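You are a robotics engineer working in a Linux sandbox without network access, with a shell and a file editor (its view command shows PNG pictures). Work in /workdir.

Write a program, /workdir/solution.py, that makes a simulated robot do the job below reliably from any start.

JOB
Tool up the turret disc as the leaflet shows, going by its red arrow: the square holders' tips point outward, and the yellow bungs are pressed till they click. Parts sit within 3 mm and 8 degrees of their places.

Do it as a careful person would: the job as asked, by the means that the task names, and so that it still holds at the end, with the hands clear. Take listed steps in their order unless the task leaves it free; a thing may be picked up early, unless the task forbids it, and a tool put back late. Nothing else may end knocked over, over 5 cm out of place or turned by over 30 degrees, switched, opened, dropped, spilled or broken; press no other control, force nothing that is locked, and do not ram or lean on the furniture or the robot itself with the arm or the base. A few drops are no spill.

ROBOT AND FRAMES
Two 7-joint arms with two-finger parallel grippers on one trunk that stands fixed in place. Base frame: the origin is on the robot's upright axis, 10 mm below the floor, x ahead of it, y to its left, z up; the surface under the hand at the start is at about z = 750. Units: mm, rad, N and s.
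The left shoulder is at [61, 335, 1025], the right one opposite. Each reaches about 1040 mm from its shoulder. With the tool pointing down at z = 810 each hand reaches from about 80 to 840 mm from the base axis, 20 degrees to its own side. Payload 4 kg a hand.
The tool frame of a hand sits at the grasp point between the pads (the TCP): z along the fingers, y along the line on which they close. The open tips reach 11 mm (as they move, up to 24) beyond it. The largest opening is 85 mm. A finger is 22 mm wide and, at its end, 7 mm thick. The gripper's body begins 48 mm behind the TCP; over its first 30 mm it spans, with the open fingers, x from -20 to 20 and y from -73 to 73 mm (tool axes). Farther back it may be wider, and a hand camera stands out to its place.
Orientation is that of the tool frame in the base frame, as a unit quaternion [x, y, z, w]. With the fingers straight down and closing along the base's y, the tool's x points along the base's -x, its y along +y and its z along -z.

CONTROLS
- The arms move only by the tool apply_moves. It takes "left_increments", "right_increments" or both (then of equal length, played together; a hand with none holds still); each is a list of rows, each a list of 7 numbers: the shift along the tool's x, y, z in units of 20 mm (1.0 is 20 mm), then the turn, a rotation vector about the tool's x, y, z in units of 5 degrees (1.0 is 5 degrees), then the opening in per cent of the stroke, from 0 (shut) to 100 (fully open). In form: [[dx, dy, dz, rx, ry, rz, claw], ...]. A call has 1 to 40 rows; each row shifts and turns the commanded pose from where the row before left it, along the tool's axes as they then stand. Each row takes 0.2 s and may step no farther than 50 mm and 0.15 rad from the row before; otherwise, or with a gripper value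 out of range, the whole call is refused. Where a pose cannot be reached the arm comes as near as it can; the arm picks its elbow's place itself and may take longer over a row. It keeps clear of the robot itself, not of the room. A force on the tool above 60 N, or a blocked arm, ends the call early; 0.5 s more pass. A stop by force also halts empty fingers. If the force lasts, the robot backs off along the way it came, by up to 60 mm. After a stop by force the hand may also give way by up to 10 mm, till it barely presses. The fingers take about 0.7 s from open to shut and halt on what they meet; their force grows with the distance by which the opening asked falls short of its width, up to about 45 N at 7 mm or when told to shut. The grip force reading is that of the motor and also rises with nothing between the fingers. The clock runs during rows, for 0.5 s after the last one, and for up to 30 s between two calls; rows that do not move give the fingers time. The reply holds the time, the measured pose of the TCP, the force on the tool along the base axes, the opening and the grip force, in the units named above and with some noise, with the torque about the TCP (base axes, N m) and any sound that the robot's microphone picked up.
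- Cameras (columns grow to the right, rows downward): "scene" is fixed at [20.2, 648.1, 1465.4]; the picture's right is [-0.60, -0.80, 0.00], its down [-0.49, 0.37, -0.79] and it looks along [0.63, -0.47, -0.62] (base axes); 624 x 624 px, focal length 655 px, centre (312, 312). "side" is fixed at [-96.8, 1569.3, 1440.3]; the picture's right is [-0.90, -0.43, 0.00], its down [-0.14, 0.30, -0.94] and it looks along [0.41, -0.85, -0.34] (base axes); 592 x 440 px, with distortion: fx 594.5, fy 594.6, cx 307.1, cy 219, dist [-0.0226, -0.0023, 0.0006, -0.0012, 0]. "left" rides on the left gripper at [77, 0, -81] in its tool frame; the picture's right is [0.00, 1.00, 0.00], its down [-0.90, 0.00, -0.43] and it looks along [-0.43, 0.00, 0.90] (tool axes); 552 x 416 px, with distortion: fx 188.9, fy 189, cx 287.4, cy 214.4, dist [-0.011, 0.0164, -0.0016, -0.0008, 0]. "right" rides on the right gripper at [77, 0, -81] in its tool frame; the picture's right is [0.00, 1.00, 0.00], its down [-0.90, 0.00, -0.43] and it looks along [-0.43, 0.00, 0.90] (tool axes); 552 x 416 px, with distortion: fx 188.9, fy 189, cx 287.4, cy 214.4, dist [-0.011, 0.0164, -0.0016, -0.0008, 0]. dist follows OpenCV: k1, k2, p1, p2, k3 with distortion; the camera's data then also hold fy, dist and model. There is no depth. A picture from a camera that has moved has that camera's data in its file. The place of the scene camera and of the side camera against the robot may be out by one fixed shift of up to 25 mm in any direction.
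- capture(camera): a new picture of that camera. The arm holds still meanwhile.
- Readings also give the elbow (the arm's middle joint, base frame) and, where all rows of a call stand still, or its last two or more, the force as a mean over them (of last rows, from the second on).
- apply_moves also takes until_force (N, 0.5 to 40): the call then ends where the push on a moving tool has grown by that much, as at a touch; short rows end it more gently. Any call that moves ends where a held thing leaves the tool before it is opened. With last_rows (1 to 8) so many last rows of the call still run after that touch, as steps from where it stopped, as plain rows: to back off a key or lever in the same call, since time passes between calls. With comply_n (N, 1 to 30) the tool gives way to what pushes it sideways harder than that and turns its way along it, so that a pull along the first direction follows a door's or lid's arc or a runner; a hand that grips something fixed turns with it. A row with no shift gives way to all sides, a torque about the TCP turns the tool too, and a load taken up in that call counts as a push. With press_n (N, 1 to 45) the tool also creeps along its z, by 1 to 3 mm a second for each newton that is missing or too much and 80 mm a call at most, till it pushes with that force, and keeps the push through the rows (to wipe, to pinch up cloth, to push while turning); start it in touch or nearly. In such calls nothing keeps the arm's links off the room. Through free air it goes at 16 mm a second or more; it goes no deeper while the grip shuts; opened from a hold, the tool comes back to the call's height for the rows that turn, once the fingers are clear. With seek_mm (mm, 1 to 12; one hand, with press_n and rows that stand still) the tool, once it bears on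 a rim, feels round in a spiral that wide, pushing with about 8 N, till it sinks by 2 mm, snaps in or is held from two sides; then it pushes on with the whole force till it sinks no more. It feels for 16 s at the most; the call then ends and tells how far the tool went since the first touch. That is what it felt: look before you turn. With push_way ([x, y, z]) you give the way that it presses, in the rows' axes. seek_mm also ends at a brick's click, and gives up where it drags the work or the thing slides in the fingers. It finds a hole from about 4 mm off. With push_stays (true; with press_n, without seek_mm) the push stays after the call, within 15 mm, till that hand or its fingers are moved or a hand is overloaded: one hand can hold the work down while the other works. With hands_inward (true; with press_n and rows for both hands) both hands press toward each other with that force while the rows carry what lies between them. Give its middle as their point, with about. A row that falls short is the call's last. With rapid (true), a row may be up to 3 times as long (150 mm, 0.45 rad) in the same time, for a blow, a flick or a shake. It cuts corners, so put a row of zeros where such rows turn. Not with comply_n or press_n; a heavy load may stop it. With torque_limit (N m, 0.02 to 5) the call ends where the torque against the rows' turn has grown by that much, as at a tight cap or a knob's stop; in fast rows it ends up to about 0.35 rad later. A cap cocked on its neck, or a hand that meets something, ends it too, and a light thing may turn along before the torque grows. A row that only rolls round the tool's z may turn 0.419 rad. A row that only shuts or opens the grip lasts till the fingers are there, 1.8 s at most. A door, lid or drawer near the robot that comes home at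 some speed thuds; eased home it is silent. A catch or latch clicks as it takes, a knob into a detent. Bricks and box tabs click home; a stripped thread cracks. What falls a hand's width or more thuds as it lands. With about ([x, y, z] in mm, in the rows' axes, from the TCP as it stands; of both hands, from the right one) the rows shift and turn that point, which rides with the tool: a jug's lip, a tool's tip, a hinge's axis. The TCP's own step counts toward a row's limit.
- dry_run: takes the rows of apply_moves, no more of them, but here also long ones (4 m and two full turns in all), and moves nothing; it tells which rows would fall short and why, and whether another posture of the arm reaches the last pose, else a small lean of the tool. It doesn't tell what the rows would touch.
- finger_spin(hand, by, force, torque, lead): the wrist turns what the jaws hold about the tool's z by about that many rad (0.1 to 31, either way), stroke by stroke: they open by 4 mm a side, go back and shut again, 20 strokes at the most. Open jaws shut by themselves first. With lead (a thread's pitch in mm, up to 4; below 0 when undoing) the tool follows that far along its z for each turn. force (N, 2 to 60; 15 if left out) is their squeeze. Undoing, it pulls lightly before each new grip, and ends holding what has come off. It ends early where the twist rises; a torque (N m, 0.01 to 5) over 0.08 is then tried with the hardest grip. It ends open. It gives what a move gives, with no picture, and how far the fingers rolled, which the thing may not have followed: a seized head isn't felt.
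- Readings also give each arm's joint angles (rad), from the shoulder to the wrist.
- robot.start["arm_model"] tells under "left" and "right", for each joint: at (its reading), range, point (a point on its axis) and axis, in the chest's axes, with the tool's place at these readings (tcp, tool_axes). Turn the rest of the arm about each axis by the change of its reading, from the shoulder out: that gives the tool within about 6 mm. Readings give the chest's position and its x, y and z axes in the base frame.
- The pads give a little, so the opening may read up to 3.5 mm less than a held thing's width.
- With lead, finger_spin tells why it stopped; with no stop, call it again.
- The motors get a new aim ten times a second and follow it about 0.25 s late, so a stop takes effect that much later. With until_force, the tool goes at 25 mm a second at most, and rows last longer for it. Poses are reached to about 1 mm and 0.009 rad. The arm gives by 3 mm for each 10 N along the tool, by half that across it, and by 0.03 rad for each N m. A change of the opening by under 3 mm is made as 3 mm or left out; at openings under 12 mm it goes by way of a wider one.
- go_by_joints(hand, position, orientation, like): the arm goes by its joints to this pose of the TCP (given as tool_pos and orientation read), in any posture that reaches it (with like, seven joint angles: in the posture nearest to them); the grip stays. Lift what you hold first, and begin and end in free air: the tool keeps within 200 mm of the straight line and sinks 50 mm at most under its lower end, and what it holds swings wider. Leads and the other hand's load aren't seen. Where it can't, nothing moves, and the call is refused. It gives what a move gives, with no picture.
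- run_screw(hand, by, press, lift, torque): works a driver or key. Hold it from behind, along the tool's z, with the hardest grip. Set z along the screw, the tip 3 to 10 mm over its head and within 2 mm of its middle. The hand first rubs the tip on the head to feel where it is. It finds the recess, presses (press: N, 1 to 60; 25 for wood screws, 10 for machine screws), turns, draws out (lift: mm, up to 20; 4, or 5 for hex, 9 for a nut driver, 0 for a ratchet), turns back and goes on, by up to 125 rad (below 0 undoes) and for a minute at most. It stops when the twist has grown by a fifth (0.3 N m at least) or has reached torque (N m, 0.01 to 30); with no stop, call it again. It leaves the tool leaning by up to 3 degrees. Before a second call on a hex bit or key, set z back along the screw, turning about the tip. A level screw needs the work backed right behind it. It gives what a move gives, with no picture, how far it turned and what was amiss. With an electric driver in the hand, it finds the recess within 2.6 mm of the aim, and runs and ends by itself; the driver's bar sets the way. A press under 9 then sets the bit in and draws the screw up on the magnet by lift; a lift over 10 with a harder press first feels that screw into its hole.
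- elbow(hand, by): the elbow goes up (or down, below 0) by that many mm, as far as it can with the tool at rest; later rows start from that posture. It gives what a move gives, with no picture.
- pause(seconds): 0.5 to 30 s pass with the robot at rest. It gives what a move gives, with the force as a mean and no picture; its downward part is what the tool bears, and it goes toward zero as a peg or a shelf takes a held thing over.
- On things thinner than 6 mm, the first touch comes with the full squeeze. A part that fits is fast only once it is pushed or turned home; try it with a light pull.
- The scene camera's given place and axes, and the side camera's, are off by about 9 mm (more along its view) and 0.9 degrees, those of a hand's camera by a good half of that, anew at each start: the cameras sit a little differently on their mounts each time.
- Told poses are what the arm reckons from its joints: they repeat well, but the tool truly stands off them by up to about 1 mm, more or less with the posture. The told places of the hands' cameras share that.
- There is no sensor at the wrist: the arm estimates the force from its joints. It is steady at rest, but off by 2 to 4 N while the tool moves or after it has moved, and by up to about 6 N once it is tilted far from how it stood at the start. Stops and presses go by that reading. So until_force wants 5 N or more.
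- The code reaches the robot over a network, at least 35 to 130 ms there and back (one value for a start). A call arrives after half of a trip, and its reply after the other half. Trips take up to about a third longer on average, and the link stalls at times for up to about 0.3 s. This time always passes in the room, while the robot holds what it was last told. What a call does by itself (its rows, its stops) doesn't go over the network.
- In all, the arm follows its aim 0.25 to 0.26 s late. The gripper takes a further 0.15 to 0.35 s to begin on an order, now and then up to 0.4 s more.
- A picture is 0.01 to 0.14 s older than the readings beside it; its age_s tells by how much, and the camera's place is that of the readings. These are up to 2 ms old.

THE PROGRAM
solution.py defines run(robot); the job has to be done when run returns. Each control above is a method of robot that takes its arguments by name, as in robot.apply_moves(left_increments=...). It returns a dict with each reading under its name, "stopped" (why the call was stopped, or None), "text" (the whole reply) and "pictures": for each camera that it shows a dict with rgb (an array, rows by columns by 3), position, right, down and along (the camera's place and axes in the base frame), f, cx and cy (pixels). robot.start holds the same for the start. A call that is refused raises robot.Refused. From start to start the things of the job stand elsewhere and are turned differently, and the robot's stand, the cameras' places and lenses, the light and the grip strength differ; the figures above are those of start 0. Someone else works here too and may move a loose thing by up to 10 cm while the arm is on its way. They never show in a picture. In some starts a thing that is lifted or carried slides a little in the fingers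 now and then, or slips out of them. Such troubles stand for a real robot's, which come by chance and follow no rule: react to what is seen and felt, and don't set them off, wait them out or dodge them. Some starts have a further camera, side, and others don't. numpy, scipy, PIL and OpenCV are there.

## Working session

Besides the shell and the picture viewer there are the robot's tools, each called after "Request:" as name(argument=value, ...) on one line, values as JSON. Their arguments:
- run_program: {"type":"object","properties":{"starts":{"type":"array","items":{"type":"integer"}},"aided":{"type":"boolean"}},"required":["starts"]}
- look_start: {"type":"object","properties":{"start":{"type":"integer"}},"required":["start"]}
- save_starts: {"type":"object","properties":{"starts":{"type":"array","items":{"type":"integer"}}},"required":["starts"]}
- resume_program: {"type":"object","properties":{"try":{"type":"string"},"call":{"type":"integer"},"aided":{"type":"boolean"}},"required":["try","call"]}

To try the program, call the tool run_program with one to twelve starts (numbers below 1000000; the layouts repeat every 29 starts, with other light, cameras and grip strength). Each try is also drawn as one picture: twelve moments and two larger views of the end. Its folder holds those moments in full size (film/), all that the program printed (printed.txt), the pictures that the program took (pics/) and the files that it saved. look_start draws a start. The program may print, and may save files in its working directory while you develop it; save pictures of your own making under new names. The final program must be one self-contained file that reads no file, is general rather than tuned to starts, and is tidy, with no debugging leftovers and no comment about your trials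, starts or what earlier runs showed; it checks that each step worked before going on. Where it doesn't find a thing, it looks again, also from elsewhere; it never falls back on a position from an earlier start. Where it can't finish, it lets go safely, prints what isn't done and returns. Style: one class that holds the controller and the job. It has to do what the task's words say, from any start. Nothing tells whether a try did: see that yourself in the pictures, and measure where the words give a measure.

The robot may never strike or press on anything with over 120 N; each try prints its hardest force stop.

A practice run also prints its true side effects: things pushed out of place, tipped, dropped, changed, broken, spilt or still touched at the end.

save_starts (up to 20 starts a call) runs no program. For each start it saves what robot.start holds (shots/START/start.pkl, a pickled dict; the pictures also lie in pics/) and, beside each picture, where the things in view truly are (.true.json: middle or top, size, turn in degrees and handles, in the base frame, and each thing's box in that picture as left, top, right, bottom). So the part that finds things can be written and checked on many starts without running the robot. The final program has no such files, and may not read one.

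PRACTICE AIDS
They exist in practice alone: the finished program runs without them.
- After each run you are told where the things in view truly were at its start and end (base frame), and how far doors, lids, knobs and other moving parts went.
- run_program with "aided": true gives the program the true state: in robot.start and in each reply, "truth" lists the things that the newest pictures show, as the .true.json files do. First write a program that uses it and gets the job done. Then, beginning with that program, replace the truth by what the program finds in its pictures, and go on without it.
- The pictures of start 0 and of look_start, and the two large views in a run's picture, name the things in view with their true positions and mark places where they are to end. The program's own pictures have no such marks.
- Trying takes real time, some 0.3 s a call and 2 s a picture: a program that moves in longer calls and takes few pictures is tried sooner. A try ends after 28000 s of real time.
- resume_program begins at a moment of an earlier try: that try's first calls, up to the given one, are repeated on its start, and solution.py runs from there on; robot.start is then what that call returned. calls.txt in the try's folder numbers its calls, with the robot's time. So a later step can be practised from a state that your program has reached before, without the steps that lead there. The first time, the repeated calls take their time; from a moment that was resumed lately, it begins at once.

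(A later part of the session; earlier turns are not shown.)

```bash
cd /workdir && cat src/20_pictures.py src/30_disc.py
```

```text
    # -------------------------------------------------------------- pictures

    def view_of(self, camera, picture):
        """A picture freed of distortion, with the camera's pose and a mask of what the fingers leave open."""
        height, width = picture["rgb"].shape[:2]
        lens = np.array([[picture["f"], 0, picture["cx"]], [0, picture.get("fy", picture["f"]), picture["cy"]],
                         [0, 0, 1]], float)
        xs, ys = cv2.initUndistortRectifyMap(lens, np.array(picture.get("dist", np.zeros(5)), float), None, lens,
                                             (width, height), cv2.CV_32FC1)
        told = pose(picture["position"])
        told[:3, :3] = Rotation.from_matrix(np.array([picture[k] for k in ("right", "down", "along")]).T).as_matrix()
        view = Record(camera=camera, lens=lens, told=told, eye=told,
                      rgb=cv2.remap(np.float32(picture["rgb"]), xs, ys, cv2.INTER_CUBIC).clip(0, 255),
                      open=np.uint8((xs > 1) & (ys > 1) & (xs < width - 2) & (ys < height - 2)))
        if camera in HANDS:
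            view.tool, view.screws = self.tool(camera), self.screws(camera)
            view.eye = self.arm[camera].bias @ told @ self.mount[camera]
            links = finger_links(self.width(camera), tip_reach(self.width(camera)))
            pieces = [pair for link in links for pair in zip(link, link[1:])] + [[(-52, 0, 32, 20), (-78, 0, 42, 30)]]
            for piece in pieces:
                for side in (1, -1):
                    corners = [(x, side * y, z) for z, inner, outer, half in piece
                               for y in (inner - 0.7, outer) for x in (half, -half)]
                    pixels = self.project(view, carry(view.tool, np.array(corners)))
                    cv2.fillConvexPoly(view.open, cv2.convexHull(np.int32(pixels.round())), 0)
        return view

    def look(self, camera):
        return self.view_of(camera, self.robot.capture(camera=camera)["pictures"][camera])

    @staticmethod
    def project(view, points, eye=None):
        eye = view.eye if eye is None else eye
        seen = (points - eye[:3, 3]) @ (view.lens @ eye[:3, :3].T).T
        return np.where(seen[..., 2:] > 5, seen[..., :2] / np.maximum(seen[..., 2:], 5), -1e4)

    @staticmethod
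    def sample(image, pixels):
        """The image's values at these pixels, blended; zero outside it."""
        flat = np.float32(pixels).reshape(-1, 2)
        padded = np.zeros((len(flat) // 1024 + 1, 1024, 2), np.float32)
        padded.reshape(-1, 2)[:len(flat)] = flat
        values = cv2.remap(image, padded, None, cv2.INTER_LINEAR)
        return values.reshape((-1,) + image.shape[2:])[:len(flat)].reshape(pixels.shape[:-1] + image.shape[2:])

    @staticmethod
    def on_plane(view, pixels, height):
        rays = np.append(pixels, np.ones(np.shape(pixels)[:-1] + (1,)), axis=-1) @ inverse(view.lens).T
        rays = rays @ view.eye[:3, :3].T
        return view.eye[:3, 3] + rays * (height - view.eye[2, 3]) / np.minimum(rays[..., 2:], -1e-3)

    def trace(self, view, points, normals, span, rate):
        """Seeks edges across a model's outline. rate turns the colours along each normal into edge strength.

        Returns which points found an edge, and the edges' pixels and normals."""
        pixels = self.project(view, points)
        along = unit(self.project(view, points + 0.1 * np.cross(normals[0], normals[1])) - pixels)
        across = along[:, ::-1] * [1, -1]
        across *= np.sign(dot(across, self.project(view, points + 0.1 * normals[0]) - pixels))[:, None]
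        steps = np.arange(-span - 2, span + 2.01, 0.5)
        lines = pixels[:, None] + steps[:, None] * across[:, None]
        strength = rate(lines)[:, 3:-3]
        clear = self.sample(view.open, lines)[:, 3:-3] > 0
        clear = ndimage.minimum_filter1d(clear, 5, axis=1)
        steps = steps[3:-3]
        best = np.argmax((strength * clear * np.exp(-0.5 * (steps / (span + 0.5)) ** 2))[:, 1:-1], axis=1) + 1
        before, peak, after = (strength[np.arange(len(best)), best + k] for k in (-1, 0, 1))
        found = (peak > 1) & (peak >= before) & (peak >= after) & clear[np.arange(len(best)), best]
        found &= clear[:, len(steps) // 2]
        offset = steps[best] + 0.25 * (after - before) / np.maximum(2 * peak - before - after, 1e-6)
        return found, (pixels + offset[:, None] * across)[found], across[found]

    # -------------------------------------------------------------- the disc

    @property
    def bench(self):
        return self.disc[2, 3] - DISC_HEIGHT

    def spot_disc(self, view, heights):
        """The best guess at the disc in one picture: a red arrow inside a ring of eight dark holes."""
        red = (view.rgb[..., 0] > 1.6 * view.rgb[..., 1:].max(axis=2) + 8) & (view.open > 0)
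        count, _, stats, middles = cv2.connectedComponentsWithStats(np.uint8(red))
        light = np.log(cv2.GaussianBlur(view.rgb.mean(axis=2), (0, 0), 1) + 8)
        ring = STATION_RADIUS * bearing(circle(16))[:, None] + 7 * bearing(circle(5))
        best = (0.0, None)
        for blob in range(1, count):
            if stats[blob, cv2.CC_STAT_AREA] < 15:
                continue
            spots = np.array([self.on_plane(view, middles[blob], height + ARROW[0, 2]) for height in heights])
            discs = pose(spots[:, None], np.outer(circle(120), UP)).reshape(-1, 4, 4) @ pose(-ARROW.mean(axis=0))
            pixels = self.project(view, carry(discs, ring.reshape(-1, 3))).reshape(-1, 16, 5, 2)
            shade, seen = self.sample(light, pixels).mean(axis=2), self.sample(view.open, pixels).all(axis=2)
            between = np.minimum(shade[:, 1::2], np.roll(shade[:, 1::2], 1, axis=1))
            seen = seen[:, ::2] & seen[:, 1::2] & np.roll(seen[:, 1::2], 1, axis=1)
            scores = (np.tanh(between - shade[:, ::2]) * seen).mean(axis=1)
            if scores.max() > best[0]:
                best = (scores.max(), discs[scores.argmax()])
        return best

    def disc_edges(self, view, disc, span):
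        """The edges of the holes, of the rim and of the arrow that a picture shows."""
        rim, around = bearing(circle(64)), bearing(circle(20))
        centres = STATION_RADIUS * bearing(circle(8))
        sides = np.roll(ARROW, -1, axis=0) - ARROW
        shares = np.linspace(0.15, 0.85, 10)[:, None, None]
        outlines = [((centres[:, None] + HOLE_RADIUS * around).reshape(-1, 3), np.tile(around, (len(centres), 1)),
                     [0.05, 0.05, 0.05]),
                    (DISC_RADIUS * rim, rim, [-0.2, 0.4, -0.2]),
                    ((ARROW + shares * sides).reshape(-1, 3), np.tile(unit(np.cross(sides, UP)), (10, 1)),
                     [-0.1, 0.1, 0.0])]
        edges = []
        for points, normals, tint in outlines:
            def rate(lines, tint=tint):
                return ndimage.gaussian_filter1d(self.sample(view.rgb, lines) @ tint, 1.2, axis=1, order=1) * 2
            found, pixels, across = self.trace(view, carry(disc, points), (normals @ disc[:3, :3].T, UP), span, rate)
            edges.append((points[found], pixels, across))
        return [np.concatenate(column) for column in zip(*edges)]

    def fit_disc(self, views, disc, free, spans):
        """Fits the disc, the camera's mount and the joints' offsets to the edges in the views of one hand.

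        free holds the likely errors of the disc (x, y, z, turn), of the mount (shift, turn) and of the joints."""
        change = np.zeros(len(free))

        def changed(change):
            step = change * free
            mount = pose(step[4:7], step[7:10])
            return Record(disc=pose(step[:3]) @ disc @ pose(turn=step[3] * UP), mount=mount, offsets=step[10:],
                          eyes=[pose(*np.split(step[10:] @ view.screws, 2)) @ view.told @ mount for view in views])

        def gaps(fit):
            return np.concatenate([dot(self.project(view, carry(fit.disc, points), eye) - pixels, across)
                                   for view, eye, (points, pixels, across) in zip(views, fit.eyes, edges)])

        for span in spans:
            fit = changed(change)
            edges = [self.disc_edges(Record(**{**vars(view), "eye": eye}), fit.disc, span)
                     for view, eye in zip(views, fit.eyes)]
            change = least_squares(lambda change: np.append(gaps(changed(change)), 0.3 * change), change,
                                   loss="soft_l1", f_scale=0.15 * span, max_nfev=12).x
        fit = changed(change)
        fit.gaps = np.abs(gaps(fit))
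        return fit

    def outward(self, hand, point):
        return unit((point - self.arm[hand].shoulder) * [1, 1, 0])

    def vantage(self, hand, target, distance, lean=(0.0, 0.0), twist=0.0):
        """A tool pose whose camera sees the target clear of the fingers. lean is outward and to the left."""
        out = self.outward(hand, target)
        fingers = lean[0] * out + lean[1] * np.cross(UP, out) - UP
        seen_at = CAMERA + distance * np.array([-0.21, 0, 0.98])
        tool = pose(target + distance * UP / 2)
        for _ in range(8):
            tool = self.hold(hand, tool[:3, 3], fingers, twist)
            tool[:3, 3] += 0.7 * (target - carry(tool, seen_at[None])[0])
        return self.hold(hand, tool[:3, 3], fingers, twist)

    def find_disc(self):
        """Takes the disc from the first pictures, or from where a hand's camera is led along the bench."""
        heights = np.arange(785.0, 835.0, 6.0)
        guesses = [self.spot_disc(self.view_of(camera, picture), heights)
                   for camera, picture in self.robot.start["pictures"].items()]
        places = [disc[:3, 3] for score, disc in sorted(guesses, key=lambda guess: -guess[0]) if score > 0.3]
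        places += [620 * bearing(side) + heights.mean() * UP for side in (0, -0.45, -0.9, 0.45, 0.9)]
        for place in places:
            hand = min(HANDS, key=lambda hand: np.linalg.norm(place - self.arm[hand].shoulder))
            self.travel(hand, self.vantage(hand, place, 310.0, (0.25, 0)), opening=0)
            view = self.look(hand)
            score, disc = self.spot_disc(view, heights)
            if score > 0.45:
                self.disc = self.fit_disc([view], disc, [20, 20, 20, 0.1] + [0] * 13, (6, 4, 2)).disc
                return hand
        raise RuntimeError("the turret disc was not found")

    def calibrate(self, hand):
        """Finds how the hand's camera sits on its mount, from views of the disc. Returns the disc's pose or None."""
        views = []
        left = np.cross(UP, self.outward(hand, self.disc[:3, 3]))
        for lean, twist, aside in (((0.0, 0.0), -2.0, 0), ((0.0, 0.4), -1.0, 0), ((0.2, 0.0), 0.0, -130),
                                   ((-0.25, 0.0), 0.0, 0), ((0.2, 0.0), 0.0, 130), ((0.0, -0.4), 1.0, 0),
                                   ((0.0, 0.0), 2.0, 0)):
            goal = self.vantage(hand, self.disc[:3, 3] + aside * left, 200.0, lean, twist)
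            if self.reachable(hand, goal):
                self.travel(hand, goal, opening=0)
                views.append(self.look(hand))
        if len(views) < 4:
            return None
        errors = [10, 10, 10, 0.05] + [4] * 3 + [0.01] * 3 + [0.0007] * 7
        fit = self.fit_disc(views, self.disc, errors, (8, 6, 4, 3, 2, 2))
        self.say("cal", hand=hand, n=len(views), disc=fit.disc, mount=fit.mount, offsets=fit.offsets * 1000, count=len(fit.gaps), miss=np.median(fit.gaps))  #D
        if len(fit.gaps) < 400 or np.median(fit.gaps) > 0.8:
            return None
        self.mount[hand], self.disc, self.arm[hand].offsets = fit.mount, fit.disc, fit.offsets
        self.note({})
        return fit.disc

    def get_bearings(self):
        """Finds the disc, calibrates the hands on it and makes them agree on where it is."""
        first, discs = self.find_disc(), {}
        for hand in 2 * (first, HANDS[first == "left"]):
            if discs.get(hand) is None and np.linalg.norm((self.disc[:3, 3] - self.arm[hand].shoulder)[:2]) < 880:
                discs[hand] = self.calibrate(hand)
        self.hands = [hand for hand, disc in discs.items() if disc is not None]
        if not self.hands:
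            raise RuntimeError("the turret disc could not be measured")
        apart = inverse(self.disc) @ discs[self.hands[0]] @ inverse(self.disc) @ discs[self.hands[-1]]
        self.disc = self.disc @ pose(apart[:3, 3] / 2, turn_of(apart) / 2)
        for hand in self.hands:
            self.arm[hand].anchor = self.disc @ inverse(discs[hand])
        self.note({})
```

```bash
cd /workdir && cat src/40_things.py
```

```text
    # -------------------------------------------------------------- the things on the bench

    def cover(self, view, things):
        """For every other pixel of a view, how high these things stand in its sight."""
        heights, eye = np.full(np.array(view.open.shape) // 2 + 1, -np.inf, "f"), view.eye[:3, 3]
        for thing in things:
            local = inverse(thing.pose)
            for piece in SHAPES[thing.kind].pieces:
                corners = self.project(view, carry(thing.pose, piece.rings.reshape(-1, 3))) / 2
                low, high = np.clip([corners.min(axis=0), corners.max(axis=0) + 2], 0, heights.shape[::-1])
                if corners.min() < -4000:
                    low, high = (0, 0), heights.shape[::-1]
                cells = lattice(range(int(low[0]), int(high[0])), range(int(low[1]), int(high[1]))).astype(int)
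                ends = self.on_plane(view, 2.0 * cells + 0.5, eye[2] - 1)
                drops = entries([piece], carry(local, eye)[0], carry(local, ends))[0]
                np.maximum.at(heights, (cells[:, 1], cells[:, 0]), eye[2] - drops)
        return heights

    def screen(self, views, things):
        """Notes what these things hide in each view, and rates its pixels for the colours that stand out there."""
        for view in views:
            disc, leaflet, others = (self.cover(view, [thing for thing in things if thing.kind in kinds])
                                     for kinds in (["disc"], ["leaflet"], [*BLOCKS, *SEATS]))
            view.cover = np.maximum.reduce([disc, leaflet, others])
            if not hasattr(view, "tints"):
                self.tint(view)
            beyond = np.zeros(view.cover.shape, bool)
            if self.top is not None:
                pixels = 2.0 * lattice(*map(range, beyond.shape))[:, ::-1]
                beyond = ~self.on_grid(self.top, self.on_plane(view, pixels, self.bench)).reshape(beyond.shape)
            mottled = (beyond | (leaflet > 0)) & (np.maximum(disc, others) < 0)
            zones = cv2.dilate(np.uint8(np.dstack([mottled, view.cover > 0, disc > 0, others > disc])), None)
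            zones = zones.repeat(2, 0).repeat(2, 1)[:view.open.shape[0], :view.open.shape[1]] > 0
            mottled, covered, on_disc, on_others = np.moveaxis(zones, 2, 0)
            view.shades = view.tints.copy()
            view.shades[on_disc, COLOURS.index("steel")] = view.tints[on_disc, COLOURS.index("gleam")]
            view.shades[mottled, COLOURS.index("black")] = -1
            view.shades[mottled | on_others, COLOURS.index("steel")] = -1
            view.shades[covered, COLOURS.index("white")] = -1
            view.shades[view.open == 0] = -1

    def on_grid(self, mask, points):
        cells = (carry(inverse(self.chart), points)[..., :2] / CELL).round()
        cells = np.clip(cells, 0, np.array(mask.shape) - 1).astype(int)
        return mask[cells[..., 0], cells[..., 1]]

    def tint(self, view):
        """Rates each pixel from 0 to 100 for each colour."""
        logs = np.log(cv2.GaussianBlur(view.rgb, (0, 0), 0.7) + 6)
        tones = np.dstack([logs[..., 0] - logs[..., 1], logs[..., 2] - logs[..., 1], logs.mean(axis=2)])
        spots = carry(self.disc, lattice(np.arange(-200, 201, 12), np.arange(-500, 501, 12), [-DISC_HEIGHT]))
        pixels = self.project(view, spots)
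        bare = self.sample(tones, pixels)[(self.sample(view.open, pixels) > 0)
                                          & (self.sample(np.maximum(view.cover, 0), pixels / 2) < 1)]
        if len(bare) > 60:
            bare = bare[bare[:, 2] >= np.percentile(bare[:, 2], 30)]
            self.green[view.camera] = np.median(bare[bare[:, 0] <= np.percentile(bare[:, 0], 70)], axis=0)
        grey = np.median(tones[(view.open == 0) & (view.rgb.min(axis=2) > 10)], axis=0)
        red, blue = np.moveaxis(tones[..., :2] - grey[:2], 2, 0)
        green, light = self.green[view.camera][:2] - grey[:2], tones[..., 2] - self.green[view.camera][2]
        along = (red * green[0] + blue * green[1]) / (green @ green)
        across = np.abs(red * green[1] - blue * green[0]) / np.linalg.norm(green)
        hue, saturation = np.arctan2(-0.05 - blue, red + 0.09), np.hypot(-0.05 - blue, red + 0.09)
        dull = ramp(saturation, 0.28, 0.16)
        white = ramp(along, 0.78, 0.42) * dull * ramp(light, -1.1, -0.7)
        shades = [ramp(along, 0.48, 0.76) * ramp(across, 0.16, 0.08) * ramp(light, -0.9, -0.5), white,
                  ramp(along, 0.85, 0.42) * dull * ramp(light, -1.1, -0.7), dull * ramp(light, -0.6, 0.2),
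                  ramp(light - 0.4 * ramp(along, 1, 0), -0.35, -1.1) * np.maximum(dull, ramp(light, -0.9, -1.3)),
                  ramp(light, -0.9, -1.8)]
        shades += [ramp(np.abs(hue - middle), 1.5 * spread, 0.6 * spread) * ramp(saturation, 0.6 * least, 1.4 * least)
                   * ramp(light, -1.6, -1.1) for middle, spread, least in HUES.values()]
        view.tints = np.int8(100 * np.dstack(shades))

    def shades_at(self, view, points, colours=slice(None)):
        """The view's ratings at these points, and whether it shows them."""
        pixels = np.clip(self.project(view, points) + 0.5, 0, np.array(view.open.shape[::-1]) - 1).astype(np.int32)
        xs, ys = pixels[..., 0], pixels[..., 1]
        shades, free = view.shades[ys, xs, colours], view.cover[ys // 2, xs // 2] < points[..., 2] + 1
        return shades, (shades >= 0) & (free if shades.shape == free.shape else free[..., None])

    def rate(self, kind, poses, views, gap=2.5):
        """How well the views show a thing's outline at each pose, from 0 to 1, and how much of it they see."""
        form = SHAPES[kind]
        cores = carry(poses, form.core[None])[:, 0]
        total, weight, lopsided = np.zeros(len(poses)), np.zeros(len(poses)), np.zeros((len(poses), 3))
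        for view in views:
            sights = view.eye[:3, 3] - cores
            ranges = np.linalg.norm(sights, axis=1)
            middles = np.abs(self.project(view, cores) / view.open.shape[::-1] - 0.5).max(axis=1)
            near = np.flatnonzero((ranges < 420 + form.size) & (middles < 0.52 + form.size / 600))
            if len(near):
                rows = probes(form, (sights[near, None] @ poses[near, :3, :3])[:, 0] + form.core)
                colours = rows[..., 6].astype(int)
                (inner, seen), (outer, open_) = (
                    self.shades_at(view, carry(poses[near], rows[..., :3] + step * rows[..., 3:6]), colours)
                    for step in (-gap, gap))
                counts = (seen & open_) * np.minimum(270 / ranges[near, None], 1.2) ** 2
                steps, seen = (inner - outer) / 100, counts.mean(axis=1)
                mean = (counts * steps).mean(axis=1)
                above = counts * (steps - (mean / np.maximum(seen, 1e-6))[:, None])
                total[near] += mean
                weight[near] += seen
                lopsided[near] += (above[..., None] * rows[..., 3:6]).mean(axis=1)
        return (total - 0.8 * np.linalg.norm(lopsided, axis=1)) / (weight + 0.25), weight

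    def climb(self, kind, poses, views, steps, ways=(0, 1, 5)):
        """Moves each pose to where it rates best. ways picks among the three shifts and the three turns."""
        form = SHAPES[kind]
        moves = np.vstack([np.zeros(6), *(np.eye(6)[list(ways)] * stride for stride in (1, -1, 2.5, -2.5))])
        for step in steps:
            level = np.where(np.abs(poses[:, 2:3, 0]) < np.abs(poses[:, 2:3, 1]), poses[:, :3, 0], poses[:, :3, 1])
            frames = pose(carry(poses, form.core[None])[:, 0], np.outer(np.arctan2(level[:, 1], level[:, 0]), UP))
            shifts = pose(step * moves[:, :3], 3 * step / form.size * moves[:, 3:])
            tries = frames[:, None] @ shifts @ (inverse(frames) @ poses)[:, None]
            scores = self.rate(kind, tries.reshape(-1, 4, 4), views, np.clip(step + 1.5, 2, 3 + form.size / 80))[0]
            poses = tries[np.arange(len(poses)), scores.reshape(len(poses), -1).argmax(axis=1)]
        return poses

    def edges_of(self, kind, place, view, span):
        """The points of a thing's outline that find an edge, the edges' pixels and normals, and how many sought one."""
        seen = outline(SHAPES[kind], carry(inverse(place), view.eye[None, :3, 3])[0])
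        points = carry(place, seen.points)
        xs, ys = np.clip(self.project(view, points), 0, np.array(view.open.shape[::-1]) - 1).astype(int).T
        free = (view.cover[ys // 2, xs // 2] < points[:, 2] - 1) & (cv2.erode(view.open, None)[ys, xs] > 0)
        if not free.any():
            return np.zeros((0, 3)), np.zeros((0, 2)), np.zeros((0, 2)), 0
        colours = seen.colours[free, None, None]

        def rate(lines):
            slopes = ndimage.gaussian_filter1d(np.sqrt(self.sample(view.rgb, lines) + 5), 1.2, axis=1, order=1)
            cells = np.clip(lines + 0.5, 0, np.array(view.open.shape[::-1]) - 1).astype(int)
            own = view.tints[cells[..., 1], cells[..., 0], colours[..., 0]] / 100
            falls = -ndimage.gaussian_filter1d(own, 3.0, axis=1, order=1)
            return 11 * np.linalg.norm(slopes, axis=2) * np.clip(0.3 + 8 * falls, 0, 1)

        outward, tangents = seen.outward[free] @ place[:3, :3].T, seen.tangents[free] @ place[:3, :3].T
        found, pixels, across = self.trace(view, points[free], (outward, np.cross(outward, tangents)), span, rate)
        return seen.points[free][found], pixels, across, free.sum()

    def refine(self, kind, place, views, free, axes=np.eye(3)):
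        """Fits a thing to the edges in the views. free holds its likely shifts and turns along the axes.

        Returns the thing with its score and with the share of its outline that lies on an edge."""
        frame = pose(carry(place, SHAPES[kind].core[None])[0])
        frame[:3, :3] = axes
        local, change = inverse(frame) @ place, np.zeros(6)

        def changed(change):
            return frame @ pose(change[:3] * free[:3], change[3:] * free[3:]) @ local

        def gaps(change):
            place = changed(change)
            return np.concatenate([dot(self.project(view, carry(place, points)) - pixels, across)
                                   for view, (points, pixels, across, _) in zip(views, edges)])

        def misses(change):
            off = gaps(change)
            return np.append(off / (1 + (2 * off / span) ** 2) ** 0.25, 0.3 * np.sqrt(len(off) + 40) * change)

        for span in (4, 3, 2, 2):
            edges = [self.edges_of(kind, changed(change), view, span) for view in views]
            change = least_squares(misses, change, max_nfev=8).x
        (score,), (seen,) = self.rate(kind, changed(change)[None], views)
        return Record(kind=kind, pose=changed(change), score=score, seen=seen,
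                      match=np.sum(np.abs(gaps(change)) < 1.2) / (sum(edge[3] for edge in edges) + 5))

    def ground(self, points):
        """The height of the bench, or of the disc or block, under each point."""
        tops = np.full(points.shape[:-1], self.bench)
        for thing in self.fixed:
            if thing.kind != "leaflet":
                local = inverse(thing.pose)
                sky = carry(thing.pose, SHAPES[thing.kind].core[None])[0] + 1e6 * UP
                drops = entries(SHAPES[thing.kind].pieces, carry(local, sky[None])[0], carry(local, points))
                tops = np.maximum(tops, sky[2] - drops.min(axis=0) * (sky[2] - points[..., 2]))
        return tops

    def layer(self, views, points):
        """The mean ratings of the views at these points for every colour, and which points they show."""
        total, weight = np.zeros((len(points), len(COLOURS))), np.full((len(points), len(COLOURS)), 0.2)
        for view in views:
            ranges = np.linalg.norm(points - view.eye[:3, 3], axis=1)
            near = np.flatnonzero(ranges < 520)
            shades, seen = self.shades_at(view, points[near])
            counts = seen * np.minimum(270 / ranges[near, None], 1.2) ** 2
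            total[near] += shades * counts / 100
            weight[near] += counts
        return total / weight, weight[:, 0] > 0.5

    def seeds(self, kind, views, rests, spots):
        """The best first guesses at a thing, given likely spots for each way in which it can rest."""
        form, guesses = SHAPES[kind], []
        for rest, places in zip(rests, spots):
            spins = circle(1 if form.round and abs(rest[2, 2]) > 0.99 else 24) / (2 if kind in BLOCKS else 1)
            if len(places):
                tries = pose(places[:, None], np.outer(spins, UP)) @ rest
                scores = self.rate(kind, tries.reshape(-1, 4, 4), views, 4 + form.size / 80)[0].reshape(len(places), -1)
                guesses += [(scores[k, j], tries[k, j]) for k in range(len(places))
                            for j in np.argsort(-scores[k])[:4 if kind in SQUARES else 1]]
        return [guess for _, guess in sorted(guesses, key=lambda guess: -guess[0])[:24]]

    def rated(self, kind, poses, views, steps, ways=(0, 1, 5)):
        if not len(poses):
            return []
        poses = self.climb(kind, np.array(poses), views, steps, ways)
        scores = self.rate(kind, poses, views)[0] * np.where(poses[:, 2, 2] > 0.9, 1, 0.85)
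        if kind in SEATS:
            scores *= self.likelihood(kind, poses) * (1 if len(ways) == 3 else 0.8)
        return [Record(kind=kind, pose=place, score=score, sure=kind not in SEATS, level=len(ways) == 3)
                for place, score in zip(poses, scores)]

    def candidates(self, kinds, views, cells):
        """Likely parts of these kinds on the chosen cells of the bench's grid, best first."""
        raised_floor = np.column_stack([self.grid[cells][:, :2], self.ground(self.grid[cells])])

        @cache
        def layer(on_top, lift):
            return self.layer(views, (raised_floor if on_top else self.grid[cells]) + lift * UP)[0]

        def spots(form, rest):
            blur, places = max(np.ptp(form.pieces[0].rings[..., 0]) / 3, 5) / CELL, []
            for on_top, floor in enumerate((self.grid[cells], raised_floor)):
                blobs = np.zeros(cells.shape)
                blobs[cells] = layer(on_top, 6 * round(carry(rest, form.core)[0, 2] / 6))[:, form.pieces[0].colour]
                blobs = ndimage.gaussian_filter(blobs, blur) - ndimage.gaussian_filter(blobs, 2.5 * blur)
                peaks = (blobs * (blobs == ndimage.maximum_filter(blobs, 3)))[cells]
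                peaks *= floor[:, 2] > self.bench + 2 * on_top - 1
                places += [floor[k] for k in np.argsort(-peaks)[:30 - 15 * on_top] if peaks[k] > 0.02]
            return np.array(places)

        found = []
        for kind in kinds:
            form, feet = SHAPES[kind], self.holes(kind)
            level = self.seeds(kind, views, form.rests, [spots(form, rest) for rest in form.rests])
            level += [foot @ pose(turn=spin * UP) for foot in feet[self.on_grid(cells, feet[:, :3, 3])]
                      for spin in circle(1 if form.round else 12)]
            leaning = self.seeds(kind, views, form.leans, [spots(form, lean) for lean in form.leans])
            found += self.rated(kind, level, views, (3, 2, 2, 1.2, 1, 0.6))
            found += self.rated(kind, level[:12] + leaning, views, FREE_CLIMB, range(6))
        return sorted(found, key=lambda thing: -thing.score)

    def find_leaflet(self, views):
        spots = lattice(np.arange(-280, -150, 12), np.arange(-240, 241, 60), [-DISC_HEIGHT], [0], [0],
                        np.arange(-0.5, 0.51, 0.07))
        tries = self.disc @ pose(spots[:, :3], spots[:, 3:])
        tries = tries[np.argsort(-self.rate("leaflet", tries, views, 9)[0])[:20]]
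        return max(self.rated("leaflet", tries, views, LONG_CLIMB), key=lambda thing: thing.score)

    def find_blocks(self, views, known):
        """The blocks that together explain the views best."""
        shades, seen = self.layer(views, self.grid[self.top])
        taken = np.zeros(self.top.shape, bool)
        taken[self.top] = seen & (shades[:, 0] < 0.3)
        patches, count = ndimage.label(ndimage.distance_transform_edt(taken) * CELL > 12)
        groups = [self.grid[::2, ::3][patches[::2, ::3] == patch + 1] for patch in range(count)]
        found = []
        for kind in BLOCKS:
            seeds = [seed for spots in groups for seed in self.seeds(kind, views, SHAPES[kind].rests, [spots] * 3)[:2 + len(spots) // 5]]
            found += [thing for thing in self.rated(kind, seeds, views, LONG_CLIMB)
                      if not any(self.overlap(thing, other) for other in known)]
        found.sort(key=lambda thing: -thing.score)
        choices = [self.choose(found, [kind] * 4, 0.2) + [None] for kind in BLOCKS]
        sets = [[thing for thing in things if thing] for things in product(*choices)]
        for things in sorted(sets, key=lambda things: -sum(thing.score * SHAPES[thing.kind].size for thing in things)):
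            if not any(self.overlap(one, other) for one, other in combinations(things, 2)):
                return things

    def holes(self, kind):
        """The feet of parts of this kind that would stand in a hole of the blocks or of the disc."""
        taker, mouth, foot = SEATS[kind]
        feet = [self.seat(kind, station) for station in range(1, 9)
                if ["station", *(other for other, number in self.seated if number == station)][-1] == taker]
        for thing in self.fixed:
            if thing.kind in BLOCKS and (kind in TOOLS) == (thing.kind == "drill block") and thing.pose[2, 2] > 0.9:
                height = max(SHAPES[thing.kind].height - mouth + foot, 5)
                feet += [thing.pose @ pose((offset, 0, height)) for offset in BLOCKS[thing.kind]]
        return np.reshape(feet, (-1, 4, 4))

    def clearance(self, kind, poses, things):
        """How far a part at each pose is from the bench and from these things; below zero if it is sunk in one."""
        form = SHAPES[kind]
        points = carry(poses, np.vstack([form.core, form.corners[::1 + form.round], form.skin[::len(form.skin) // 120]]))
        gaps = points[..., 2].min(axis=1) - self.bench
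        for thing in things:
            other = SHAPES[thing.kind]
            near = distance(poses, thing.pose) < form.size + 0.7 * other.size + 50
            local = carry(inverse(thing.pose), points[near])
            for piece in other.pieces:
                gaps[near] = np.minimum(gaps[near], (local @ piece.normals.T - piece.offsets).max(axis=2).min(axis=1))
        return gaps

    def likelihood(self, kind, poses):
        """From 0 to 1, how well a part could rest at each pose, neither afloat nor sunk into something."""
        gaps = self.clearance(kind, poses, self.known())
        in_hole = (distance(poses[:, None], self.holes(kind)) < 8).any(axis=1) & (poses[:, 2, 2] > 0.95)
        twins = np.reshape([centre(thing) for thing in self.known() if thing.kind == kind], (-1, 3))
        taken = np.linalg.norm(carry(poses, SHAPES[kind].height / 2 * UP[None]) - twins, axis=2) < 14
        return np.where(in_hole, 1, ramp(gaps, -9, -3) * ramp(gaps, 12, 3)) * ~taken.any(axis=1)

    @staticmethod
    def overlap(one, other):
        """Whether two things would take up the same room."""
        for first, second in ((one, other), (other, one)):
            points = carry(inverse(second.pose) @ first.pose, SHAPES[first.kind].skin[::7])
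            inside = [(points @ piece.normals.T - piece.offsets).max(axis=1) < 3 for piece in SHAPES[second.kind].pieces]
            if np.any(inside, axis=0).mean() > 0.08:
                return True
        return False

    def choose(self, found, wanted, least, known=()):
        """The best candidates that leave each other room, up to the wanted number of each kind."""
        chosen = []
        for thing in found:
            if (thing.score > least and sum(other.kind == thing.kind for other in chosen) < wanted.count(thing.kind)
                    and not any(self.overlap(thing, other) for other in (*chosen, *known))):
                chosen.append(thing)
        return chosen

    def map_bench(self, views):
        """Lays a grid over the bench and marks the cells that lie on it."""
        self.chart, size = self.disc @ pose((-480, -700, -DISC_HEIGHT)), (176, 280)
        self.grid = carry(self.chart, CELL * lattice(*map(range, size), [0])).reshape(*size, 3)
        green = self.layer(views, self.grid.reshape(-1, 3))[0][:, 0].reshape(size) > 0.5
        self.bare = ndimage.binary_opening(green, iterations=4)
        hull = cv2.convexHull(cv2.findNonZero(np.uint8(self.bare)))
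        self.top = ndimage.binary_erosion(cv2.fillConvexPoly(np.zeros(size, np.uint8), hull, 1))
```

```bash
cd /workdir && cat src/50_room.py src/60_plan.py
```

```text
    # -------------------------------------------------------------- moving among the things

    def things(self, but=None):
        return [thing for thing in (*self.fixed, *self.seated.values(), *self.loose) if thing is not but]

    def forget(self, part):
        self.loose, self.doubts = ([thing for thing in things if thing is not part] for things in (self.loose, self.doubts))

    def known(self):
        return [thing for thing in self.things() if thing.sure]

    def missing(self):
        """The kinds of the parts whose places are not certain."""
        return list((Counter(kind for kind, _ in STEPS) - Counter(thing.kind for thing in self.known())).elements())

    @staticmethod
    def relief_cells(points):
        cells = np.clip((points[..., :2] + (0, 1200)) / 2 + 0.5, 0, (699, 1199)).astype(int)
        return cells[..., 0], cells[..., 1]

    def map_heights(self, but=None):
        """Maps how high the things stand, once for each of the margins."""
        heights = np.full((700, 1200), self.bench, "f")
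        points = np.concatenate([carry(thing.pose, SHAPES[thing.kind].skin) for thing in self.things(but)])
        np.maximum.at(heights, self.relief_cells(points), points[:, 2])
        heights = cv2.morphologyEx(heights, cv2.MORPH_CLOSE, np.ones((3, 3), np.uint8))
        self.relief = np.array([cv2.dilate(heights, cv2.getStructuringElement(cv2.MORPH_ELLIPSE, (gap + 1, gap + 1)))
                                for gap in MARGINS])

    def crowding(self, tools, opening, width, relief=None):
        """What it costs to lower the hand to these poses, for coming near to things."""
        points, zones = hand_skin(opening, width)
        points, relief = carry(tools, points), self.relief if relief is None else relief
        xs, ys = self.relief_cells(points)
        return MARGIN_COSTS[sum((points[..., 2] > relief[level[zones], xs, ys] + 1.4).all(axis=-1)
                                for level in MARGIN_LEVELS)]

    def shortfall(self, tools, opening):
        """How much too low these poses are for the hand, and what it holds, to pass over all things."""
        if self.relief is None:
            return np.zeros(len(tools))
        points = hand_skin(round(opening))[0]
        if self.held:
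            points = np.vstack([points, carry(self.held.pose, SHAPES[self.held.kind].skin[::5])])
        points, unsure = carry(tools, points), len(self.missing()) > bool(self.held)
        floor = np.maximum(self.relief[-1][self.relief_cells(points)], self.bench + (135 if self.stale else 75 * unsure))
        return np.max(floor + 14 - points[..., 2], axis=1)

    def park(self, hand):
        if self.parked != hand:
            spot = self.arm[hand].shoulder + 400 * bearing(0.7 if hand == "left" else -0.7) - 25 * UP
            self.cross(hand, self.hold(hand, spot, -UP, 0.0))
            self.parked = hand

    def route(self, hand, goal, opening):
        """Poses that lead to the goal over all things, and no higher than they ask."""
        stride = 2 if self.held else 4
        tools = np.array([self.aim[hand], *self.sweep(hand, self.aim[hand], goal, stride)])
        apart = np.maximum(np.abs(np.subtract.outer(range(len(tools)), range(len(tools)))) - stride / 2, 0)
        for _ in range(2):
            heights = np.max(tools[:, 2, 3] + self.shortfall(tools, opening) - 10 * apart, axis=1)
            tools = np.array([self.lifted(hand, tool, height) for tool, height in zip(tools, heights)])
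        up, down = ([self.lifted(hand, end, height) for height in np.arange(end[2, 3], top[2, 3] - 0.1, 10 * stride)]
                    for end, top in ((self.aim[hand], tools[0]), (goal, tools[-1])))
        corners = [*up, *tools[::stride], *down[::-1]]
        return [tool for here, there in zip(corners, corners[1:]) for tool in self.line(here, there, 44.0)]

    def cross(self, hand, goal, opening=None):
        """Takes the hand over all things to the goal. Tells whether it got there."""
        reply = self.drive(hand, self.route(hand, goal, max(opening or 0, self.width(hand))), opening)
        if not reply["stopped"] and 5 < distance(goal, self.tool(hand)) < 30:
            self.slide(hand, goal)
        miss = distance(goal, self.tool(hand))
        if miss > 10 and "left the too" not in reply["text"]: self.say("!cross", hand=hand, miss=miss, stop=reply["stopped"], odd="reach" in reply["text"])  #D
        self.tidy_arm(hand)
        return miss < 10

    def travel(self, hand, goal, opening=None):
        """Crosses to the goal with the other hand out of the way."""
        self.park(HANDS[hand == "left"])
        return self.cross(hand, goal, opening)

    def nearest_hand(self, point):
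        return min(self.hands, key=lambda hand: np.linalg.norm(point - self.arm[hand].shoulder))

    def look_from(self, hand, goal):
        """A list with the view from this pose, or from as far above it as is safe; empty if it is out of reach."""
        for _ in range(2):
            goal = self.lifted(hand, goal, goal[2, 3] + self.shortfall(goal[None], 0)[0])
        if not self.reachable(hand, goal, 0.04) or goal[2, 2] > -0.5:
            return []
        self.travel(hand, goal, 0)
        return [self.look(hand)]

    def survey(self, pitch=0.0):
        """Leads the cameras along the whole bench and lists what is on it. pitch leans them to one side."""
        stops = [(165 - 225 * (k % 2), y * (1 + abs(pitch) / 2), 150 + 15 * (k % 2))
                 for k, y in enumerate(range(-450, 451, 75), pitch < 0)]
        views, self.stale = [], True
        for spot in sorted(carry(self.disc, np.array(stops)), key=lambda spot: self.nearest_hand(spot) == self.parked):
            hand = self.nearest_hand(spot)
            out = self.outward(hand, spot)
            lean = np.interp(out @ (spot - self.arm[hand].shoulder), (330, 600), (0, 0.35))
            views += (self.look_from(hand, self.hold(hand, spot, lean * out + pitch * np.cross(UP, out) - UP, 0.0))
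                      or self.look_from(hand, self.hold(hand, spot + 60 * out, -UP, 0.0)))
        self.take_stock(views)

    def take_stock(self, views):
        """Finds the leaflet and the blocks, checks that the known parts are still there, and seeks the others."""
        first, seated = not self.fixed, list(self.seated.values())
        self.fixed = [Record(kind="disc", pose=self.disc, sure=True)]
        self.screen(views, self.fixed + seated)
        self.map_bench(views)
        self.fixed.append(self.find_leaflet(views))
        self.screen(views, self.fixed + seated)
        self.fixed += self.find_blocks(views, self.fixed)
        self.screen(views, self.fixed + seated)
        self.loose = [part for part in self.loose if part.sure and self.stayed(part, views)]
        self.screen(views, self.known())
        wanted = self.missing()
        found = self.candidates(sorted(set(wanted)), views, self.top)
        chosen = self.choose(found, wanted, 0.15)
        for part in chosen:
            part.sure = first and part.level and part.pose[2, 2] > 0.99 and part.score > 0.33
        self.loose, self.doubts = self.loose + chosen, self.choose(found, 3 * [*set(wanted)], 0.1, chosen)
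        self.stale = False
        self.say("survey", views=len(views), fixed=self.fixed, loose=self.loose, wanted=len(wanted))  #D
        self.map_heights()

    def stayed(self, part, views):
        """Whether the views show a part where it was."""
        moved = self.climb(part.kind, part.pose[None], views, (3, 2, 2))
        (here, there), (seen, _) = self.rate(part.kind, np.array([part.pose, *moved]), views)
        return seen < 0.3 or here > max(0.2, 0.75 * there)

    def close_views(self, hand, part):
        """Tool poses from which the camera sees a part closely, openly and from different sides."""
        self.map_heights(but=part)
        around = self.relief[0]
        self.map_heights()
        points = carry(part.pose, SHAPES[part.kind].skin[::len(SHAPES[part.kind].skin) // 8])
        spin, pitch, off, far = lattice(circle(16), np.arange(-0.9, 0.95, 0.3), (-0.15, 0.25), (165, 205, 255)).T
        tools = (pose(points.mean(axis=0)) @ facing(spin, pitch)
                 @ pose(np.column_stack([far * np.sin(off), 0 * far, -far * np.cos(off)]) - CAMERA))
        tools = tools[self.reachable(hand, tools)]
        tools = tools[self.shortfall(tools, 0) < 0]
        sights = carry(tools, CAMERA[None]) - points
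        rays = points + np.multiply.outer(np.linspace(0.04, 0.7, 23), sights)
        clear = (rays[..., 2] > around[self.relief_cells(rays)]).all(axis=0).mean(axis=1)
        merits = (0.25 + clear) / np.linalg.norm(sights.mean(axis=1), axis=1)
        sights, chosen = unit(sights.mean(axis=1)), []
        novelty = np.arccos(sights[:, 2]).clip(0, 0.7)
        while len(chosen) < min(4, len(tools)):
            chosen.append(np.argmax(merits * novelty))
            novelty = np.arccos((sights @ sights[chosen].T).max(axis=1).clip(0.55, 1))
        return sorted(tools[chosen], key=lambda tool: self.posture(hand, tool).twist)

    def look_closely(self, part):
        hand = self.nearest_hand(centre(part))
        return [view for tool in self.close_views(hand, part) for view in self.look_from(hand, tool)]

    def inspect(self, part):
        """Looks at a doubtful part closely from all sides. Keeps it, with its exact pose, only if it is there."""
        self.forget(part)
        self.loose.append(part)
        views = self.look_closely(part)
        self.forget(part)
        best = self.recognise(part, views) if views else None
        self.say("inspect", views=len(views), part=part, loose=[best] if best else [], kind=part.kind, score=best and best.score, match=best and best.match, merit=best and best.merit, tilt=best and np.degrees(np.arccos(best.pose[2, 2].clip(-1, 1))))  #D
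        if best and best.merit > 0.75:
            best.sure = True
            self.loose.append(best)

    def recognise(self, part, views):
        """The pose near a part's supposed one that close views bear out best, at rest on a level or leaning."""
        kind, form = part.kind, SHAPES[part.kind]

        def judged(place, level):
            fit = self.refine(kind, place, views, np.array([3, 3, 1, 0, 0, 0.2] if level else [3, 3, 3, 0.2, 0.2, 0.2]))
            fit.merit = (fit.score + fit.match * ramp(fit.seen, 0, 1.5)) * self.likelihood(kind, fit.pose[None])[0]
            fit.level, fit.rank = level, fit.merit + 0.12 * level
            return fit

        near = np.linalg.norm((self.grid - carry(part.pose, form.core))[..., :2], axis=2) < 25 + form.size / 2
        self.screen(views, self.known())
        guesses = []
        for guess in self.candidates([kind], views, near):
            like = [other for other in guesses if other.level == guess.level]
            if len(like) < 5 and all(distance(guess.pose, other.pose) > 6 for other in like):
                guesses.append(guess)
        best = max((judged(guess.pose, guess.level) for guess in (part, *guesses)), key=lambda fit: fit.rank)
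        middle, axis = centre(best), UP if best.level else best.pose[:3, 1]
        reversed_ = pose(middle, np.pi * axis) @ pose(-middle) @ best.pose
        best = max(best, judged(self.climb(kind, reversed_[None], views, (3, 2, 1))[0], best.level),
                   key=lambda fit: fit.rank)
        if form.round and abs(best.pose[2, 2]) < 0.9999:
            best.pose = best.pose @ pose(turn=np.arctan2(best.pose[2, 1], best.pose[2, 0]) * UP)
        return best

    # -------------------------------------------------------------- planning

    def strain(self, hand, tools, lift):
        """What these tool poses cost for being awkward; without bound if the arm can't rise from them by lift."""
        costs = np.full(tools.shape[:-2], np.inf)
        likely = (tools[..., 2, 2] < -0.4) & (np.abs(tools[..., 2, 1]) < 0.3)
        tools = tools[likely]
        now = self.posture(hand, tools)
        cost = (1.4 * np.arccos(np.minimum(-tools[:, 2, 2], 1)) ** 2 + 15 * tools[:, 2, 1] ** 2
                + 0.02 * now.twist ** 2 + 0.15 * ramp(now.reach, WRIST_REACH - 25, WRIST_REACH))
        able = self.reachable(hand, tools) & self.reachable(hand, raised(tools, lift), 0.04)
        costs[likely] = np.where(able, cost, np.inf)
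        return costs

    @staticmethod
    def alike(kind, place):
        """The poses in which a part looks the same as in this one."""
        return place @ pose(turn=np.outer(circle(24 if SHAPES[kind].round else 1), UP))

    def plan(self, hand, part, goals, fees=0.0):
        """The cheapest way for this hand to take the part to one of the goals, each with its fee, or None."""
        holds, starts, best = grasps(part.kind), self.alike(part.kind, part.pose), None
        picks = self.strain(hand, starts @ holds.tools[:, None], 50)
        usable = np.flatnonzero(np.isfinite(picks.min(axis=1)))
        picks, puts = picks[usable], self.strain(hand, goals @ holds.tools[usable, None], 75) + fees
        own = holds.costs[usable] + 0.1 * (hand == self.parked)
        bounds = own + picks.min(axis=1) + puts.min(axis=1)
        for k in np.argsort(bounds):
            if bounds[k] >= (best.cost if best else np.inf):
                break
            grasp, width = holds.tools[usable[k]], holds.widths[usable[k]]
            for costs, poses in ((picks[k], starts), (puts[k], goals)):
                tools = poses[np.isfinite(costs)] @ grasp
                costs[np.isfinite(costs)] += np.where(snags(part.kind, grasp, tools), np.inf,
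                                                      self.crowding(tools, holds.opening, width))
                if np.isinf(costs.min()):
                    break
            cost = own[k] + picks[k].min() + puts[k].min()
            if cost < (best.cost if best else np.inf):
                best = Record(hand=hand, part=part, grasp=grasp, width=width, cost=cost,
                              start=starts[picks[k].argmin()], goal=goals[puts[k].argmin()])
        return best

    def seat(self, kind, station):
        foot = SEATS[kind][2] if kind in SEATS else 0
        return self.disc @ pose(turn=(station - 1) * np.pi / 4 * UP) @ pose((STATION_RADIUS, 0, foot))

    def elbow_room(self):
        """For each cell of the bench's grid, how far it is from any thing and from the bench's edge."""
        free = self.relief[0][self.relief_cells(self.grid)] < self.bench + 1
        return CELL * ndimage.distance_transform_edt(free), CELL * ndimage.distance_transform_edt(self.top)

    def clearings(self, hand, part):
        """A few bare spots on the bench at which a part is easy to put down and to take again."""
        room, edge = self.elbow_room()
        own, next_ = (np.linalg.norm((self.grid - self.arm[which].shoulder)[..., :2], axis=2)
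                      for which in (hand, self.nearest_hand(self.disc[:3, 3])))
        merit = (np.minimum(room, 100) + np.minimum(edge, 100) - 0.5 * np.maximum(np.abs(own - 500) - 60, 0)
                 - 0.5 * np.maximum(next_ - 680, 0) - 0.05 * np.linalg.norm(self.grid - part.pose[:3, 3], axis=2))
        merit[(np.minimum(room, edge - 20) < SHAPES[part.kind].size / 2 + 12)] = -np.inf
        spots = []
        while len(spots) < 3 and np.isfinite(merit.max()):
            spots.append(self.grid.reshape(-1, 3)[merit.argmax()])
            merit[np.linalg.norm(self.grid - spots[-1], axis=2) < 70] = -np.inf
        return np.reshape(spots, (-1, 3))

    def stages(self, hand, part, rests):
        """The poses in which a part can be put down for a new grip."""
        form = SHAPES[part.kind]
        rests = pose(-carry(rests, form.height / 2 * UP[None])[:, 0] * (1, 1, 0)) @ rests
        if form.round and rests[0, 2, 2] < 0.99:
            rests = np.concatenate([rests, rests @ pose(turn=np.pi * UP)])
        spots = pose(self.clearings(hand, part)[:, None], np.outer(circle(24), UP))
        return (spots[:, :, None] @ rests).reshape(-1, 4, 4)

    def onward(self, goals):
        """What it will cost to take a part from each of these poses with the hand leaning so as to right it."""
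        back = unit(goals[:, :3, 2] * (1, 1, 0))
        tools = np.array([pointing(goals[:, :3, 3] + 45 * back + 25 * UP, -unit(back + UP), side * np.cross(UP, back))
                          for side in (1, -1)])
        costs = np.min([self.strain(hand, tools, 50) for hand in self.hands], axis=0) + self.crowding(tools, 45, 20)
        return np.where(goals[:, 2, 2] > 0.99, 0, costs.min(axis=0).clip(1, 5) - 1)

    def next_move(self, part, station):
        """The plan that takes a part to its station or, failing that, puts it down nearer to upright."""
        self.map_heights(but=part)
        rests = SHAPES[part.kind].rests
        gains = np.arccos(part.pose[2, 2].clip(-1, 1)) - np.arccos(rests[:, 2, 2])
        lying = np.abs(rests[:, 2, 2]) < 0.99
        options = [None, (rests[:, 2, 2] > 0.99) & (part.kind not in TOOLS), lying & (gains > 0.3), lying]
        plans = []
        for detour, option in zip((0, 1.5, 5, 9), options):
            if any(plan.cost < detour + 0.5 for plan in plans) or not (option.any() if detour else station):
                continue
            for hand in self.hands:
                goals = (self.stages(hand, part, rests[option]) if detour
                         else self.alike(part.kind, self.seat(part.kind, station)))
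                plan = self.plan(hand, part, goals, detour + self.onward(goals)) if len(goals) else None
                if plan:
                    plan.station = None if detour else station
                    plans.append(plan)
        return min(plans, key=lambda plan: plan.cost, default=None)

    def ways_out(self, part):
        """The level directions in which a part can slide into the open, each with its length and its gain in room."""
        ways, lengths = bearing(circle(48)), np.arange(0, 65, 8)
        shifts = ways[:, None] * lengths[:, None]
        moved, middles = pose(shifts) @ part.pose, centre(part) + shifts
        gaps = self.clearance(part.kind, moved.reshape(-1, 4, 4), self.things(part)).reshape(shifts.shape[:2])
        room = 2 * ndimage.distance_transform_edt(self.relief[0] < centre(part)[2])
        reach = np.min([np.linalg.norm((middles - self.arm[hand].shoulder)[..., :2], axis=2) for hand in self.hands], 0)
        merit = (np.minimum(room[self.relief_cells(carry(moved, SHAPES[part.kind].corners))], 60).mean(axis=2)
                 - 0.5 * np.maximum(reach - 680, 0) + 0.4 * self.ground(middles) - 0.08 * lengths)
        barred = (gaps < min(gaps[0, 0], 0) - 2) | ~self.on_grid(ndimage.binary_erosion(self.top, None, 8), middles + 2 * shifts)
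        merit = np.where(np.cumsum(barred[:, 1:], axis=1)[:, 1:], -np.inf, merit[:, 2:] - merit[0, 0])
        return [row for row in zip(ways, lengths[2:][merit.argmax(axis=1)], merit.max(axis=1)) if row[2] > 0]

    def plan_shove(self, part):
        """The best level stroke of the shut fingers that pushes a part into the open, or None."""
        self.map_heights(but=part)
        ways, around = self.ways_out(part), self.relief
        self.map_heights()
        attitudes = facing(*lattice(circle(24), np.arange(-0.9, 0.95, 0.3)).T) @ pose(-tip_reach(0) * UP)
        attitudes = raised(attitudes, PAD * np.abs(attitudes[:, 2, 0]))
        points, best = carry(part.pose, SHAPES[part.kind].skin) - centre(part), None
        low, high = points[:, 2].min(), points[:, 2].max()
        for (way, length, gain), share, lift, hand in product(sorted(ways, key=lambda row: -row[2]), (0, 0.4, -0.4, 0.9, -0.9),
                                                              (low + 3, min(low + 15, high - 6)), self.hands):
            side, own = np.cross(UP, way), 1.5 * abs(share) - gain / 8 + (lift - low) / 50
            if best and own > best.cost:
                continue
            aside = share * max(np.ptp(points @ side) / 2, 8)
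            behind = np.max(-points[np.abs(points @ side - aside) < 14] @ way, initial=0) + 17
            tools = pose(centre(part) - behind * way + aside * side + lift * UP) @ attitudes
            costs = own + self.strain(hand, tools, 50) + self.strain(hand, pose((length + 8) * way) @ tools, 50)
            for along in np.linspace(0, length + 8, 6):
                alive = costs < (best.cost if best else np.inf)
                costs[alive] += self.crowding(pose(along * way) @ tools[alive], 0, 0, around if along else None) / 3
            if costs.min() < (best.cost if best else np.inf):
                best = Record(hand=hand, tool=tools[costs.argmin()], way=way, length=length, cost=costs.min())
        return best
```

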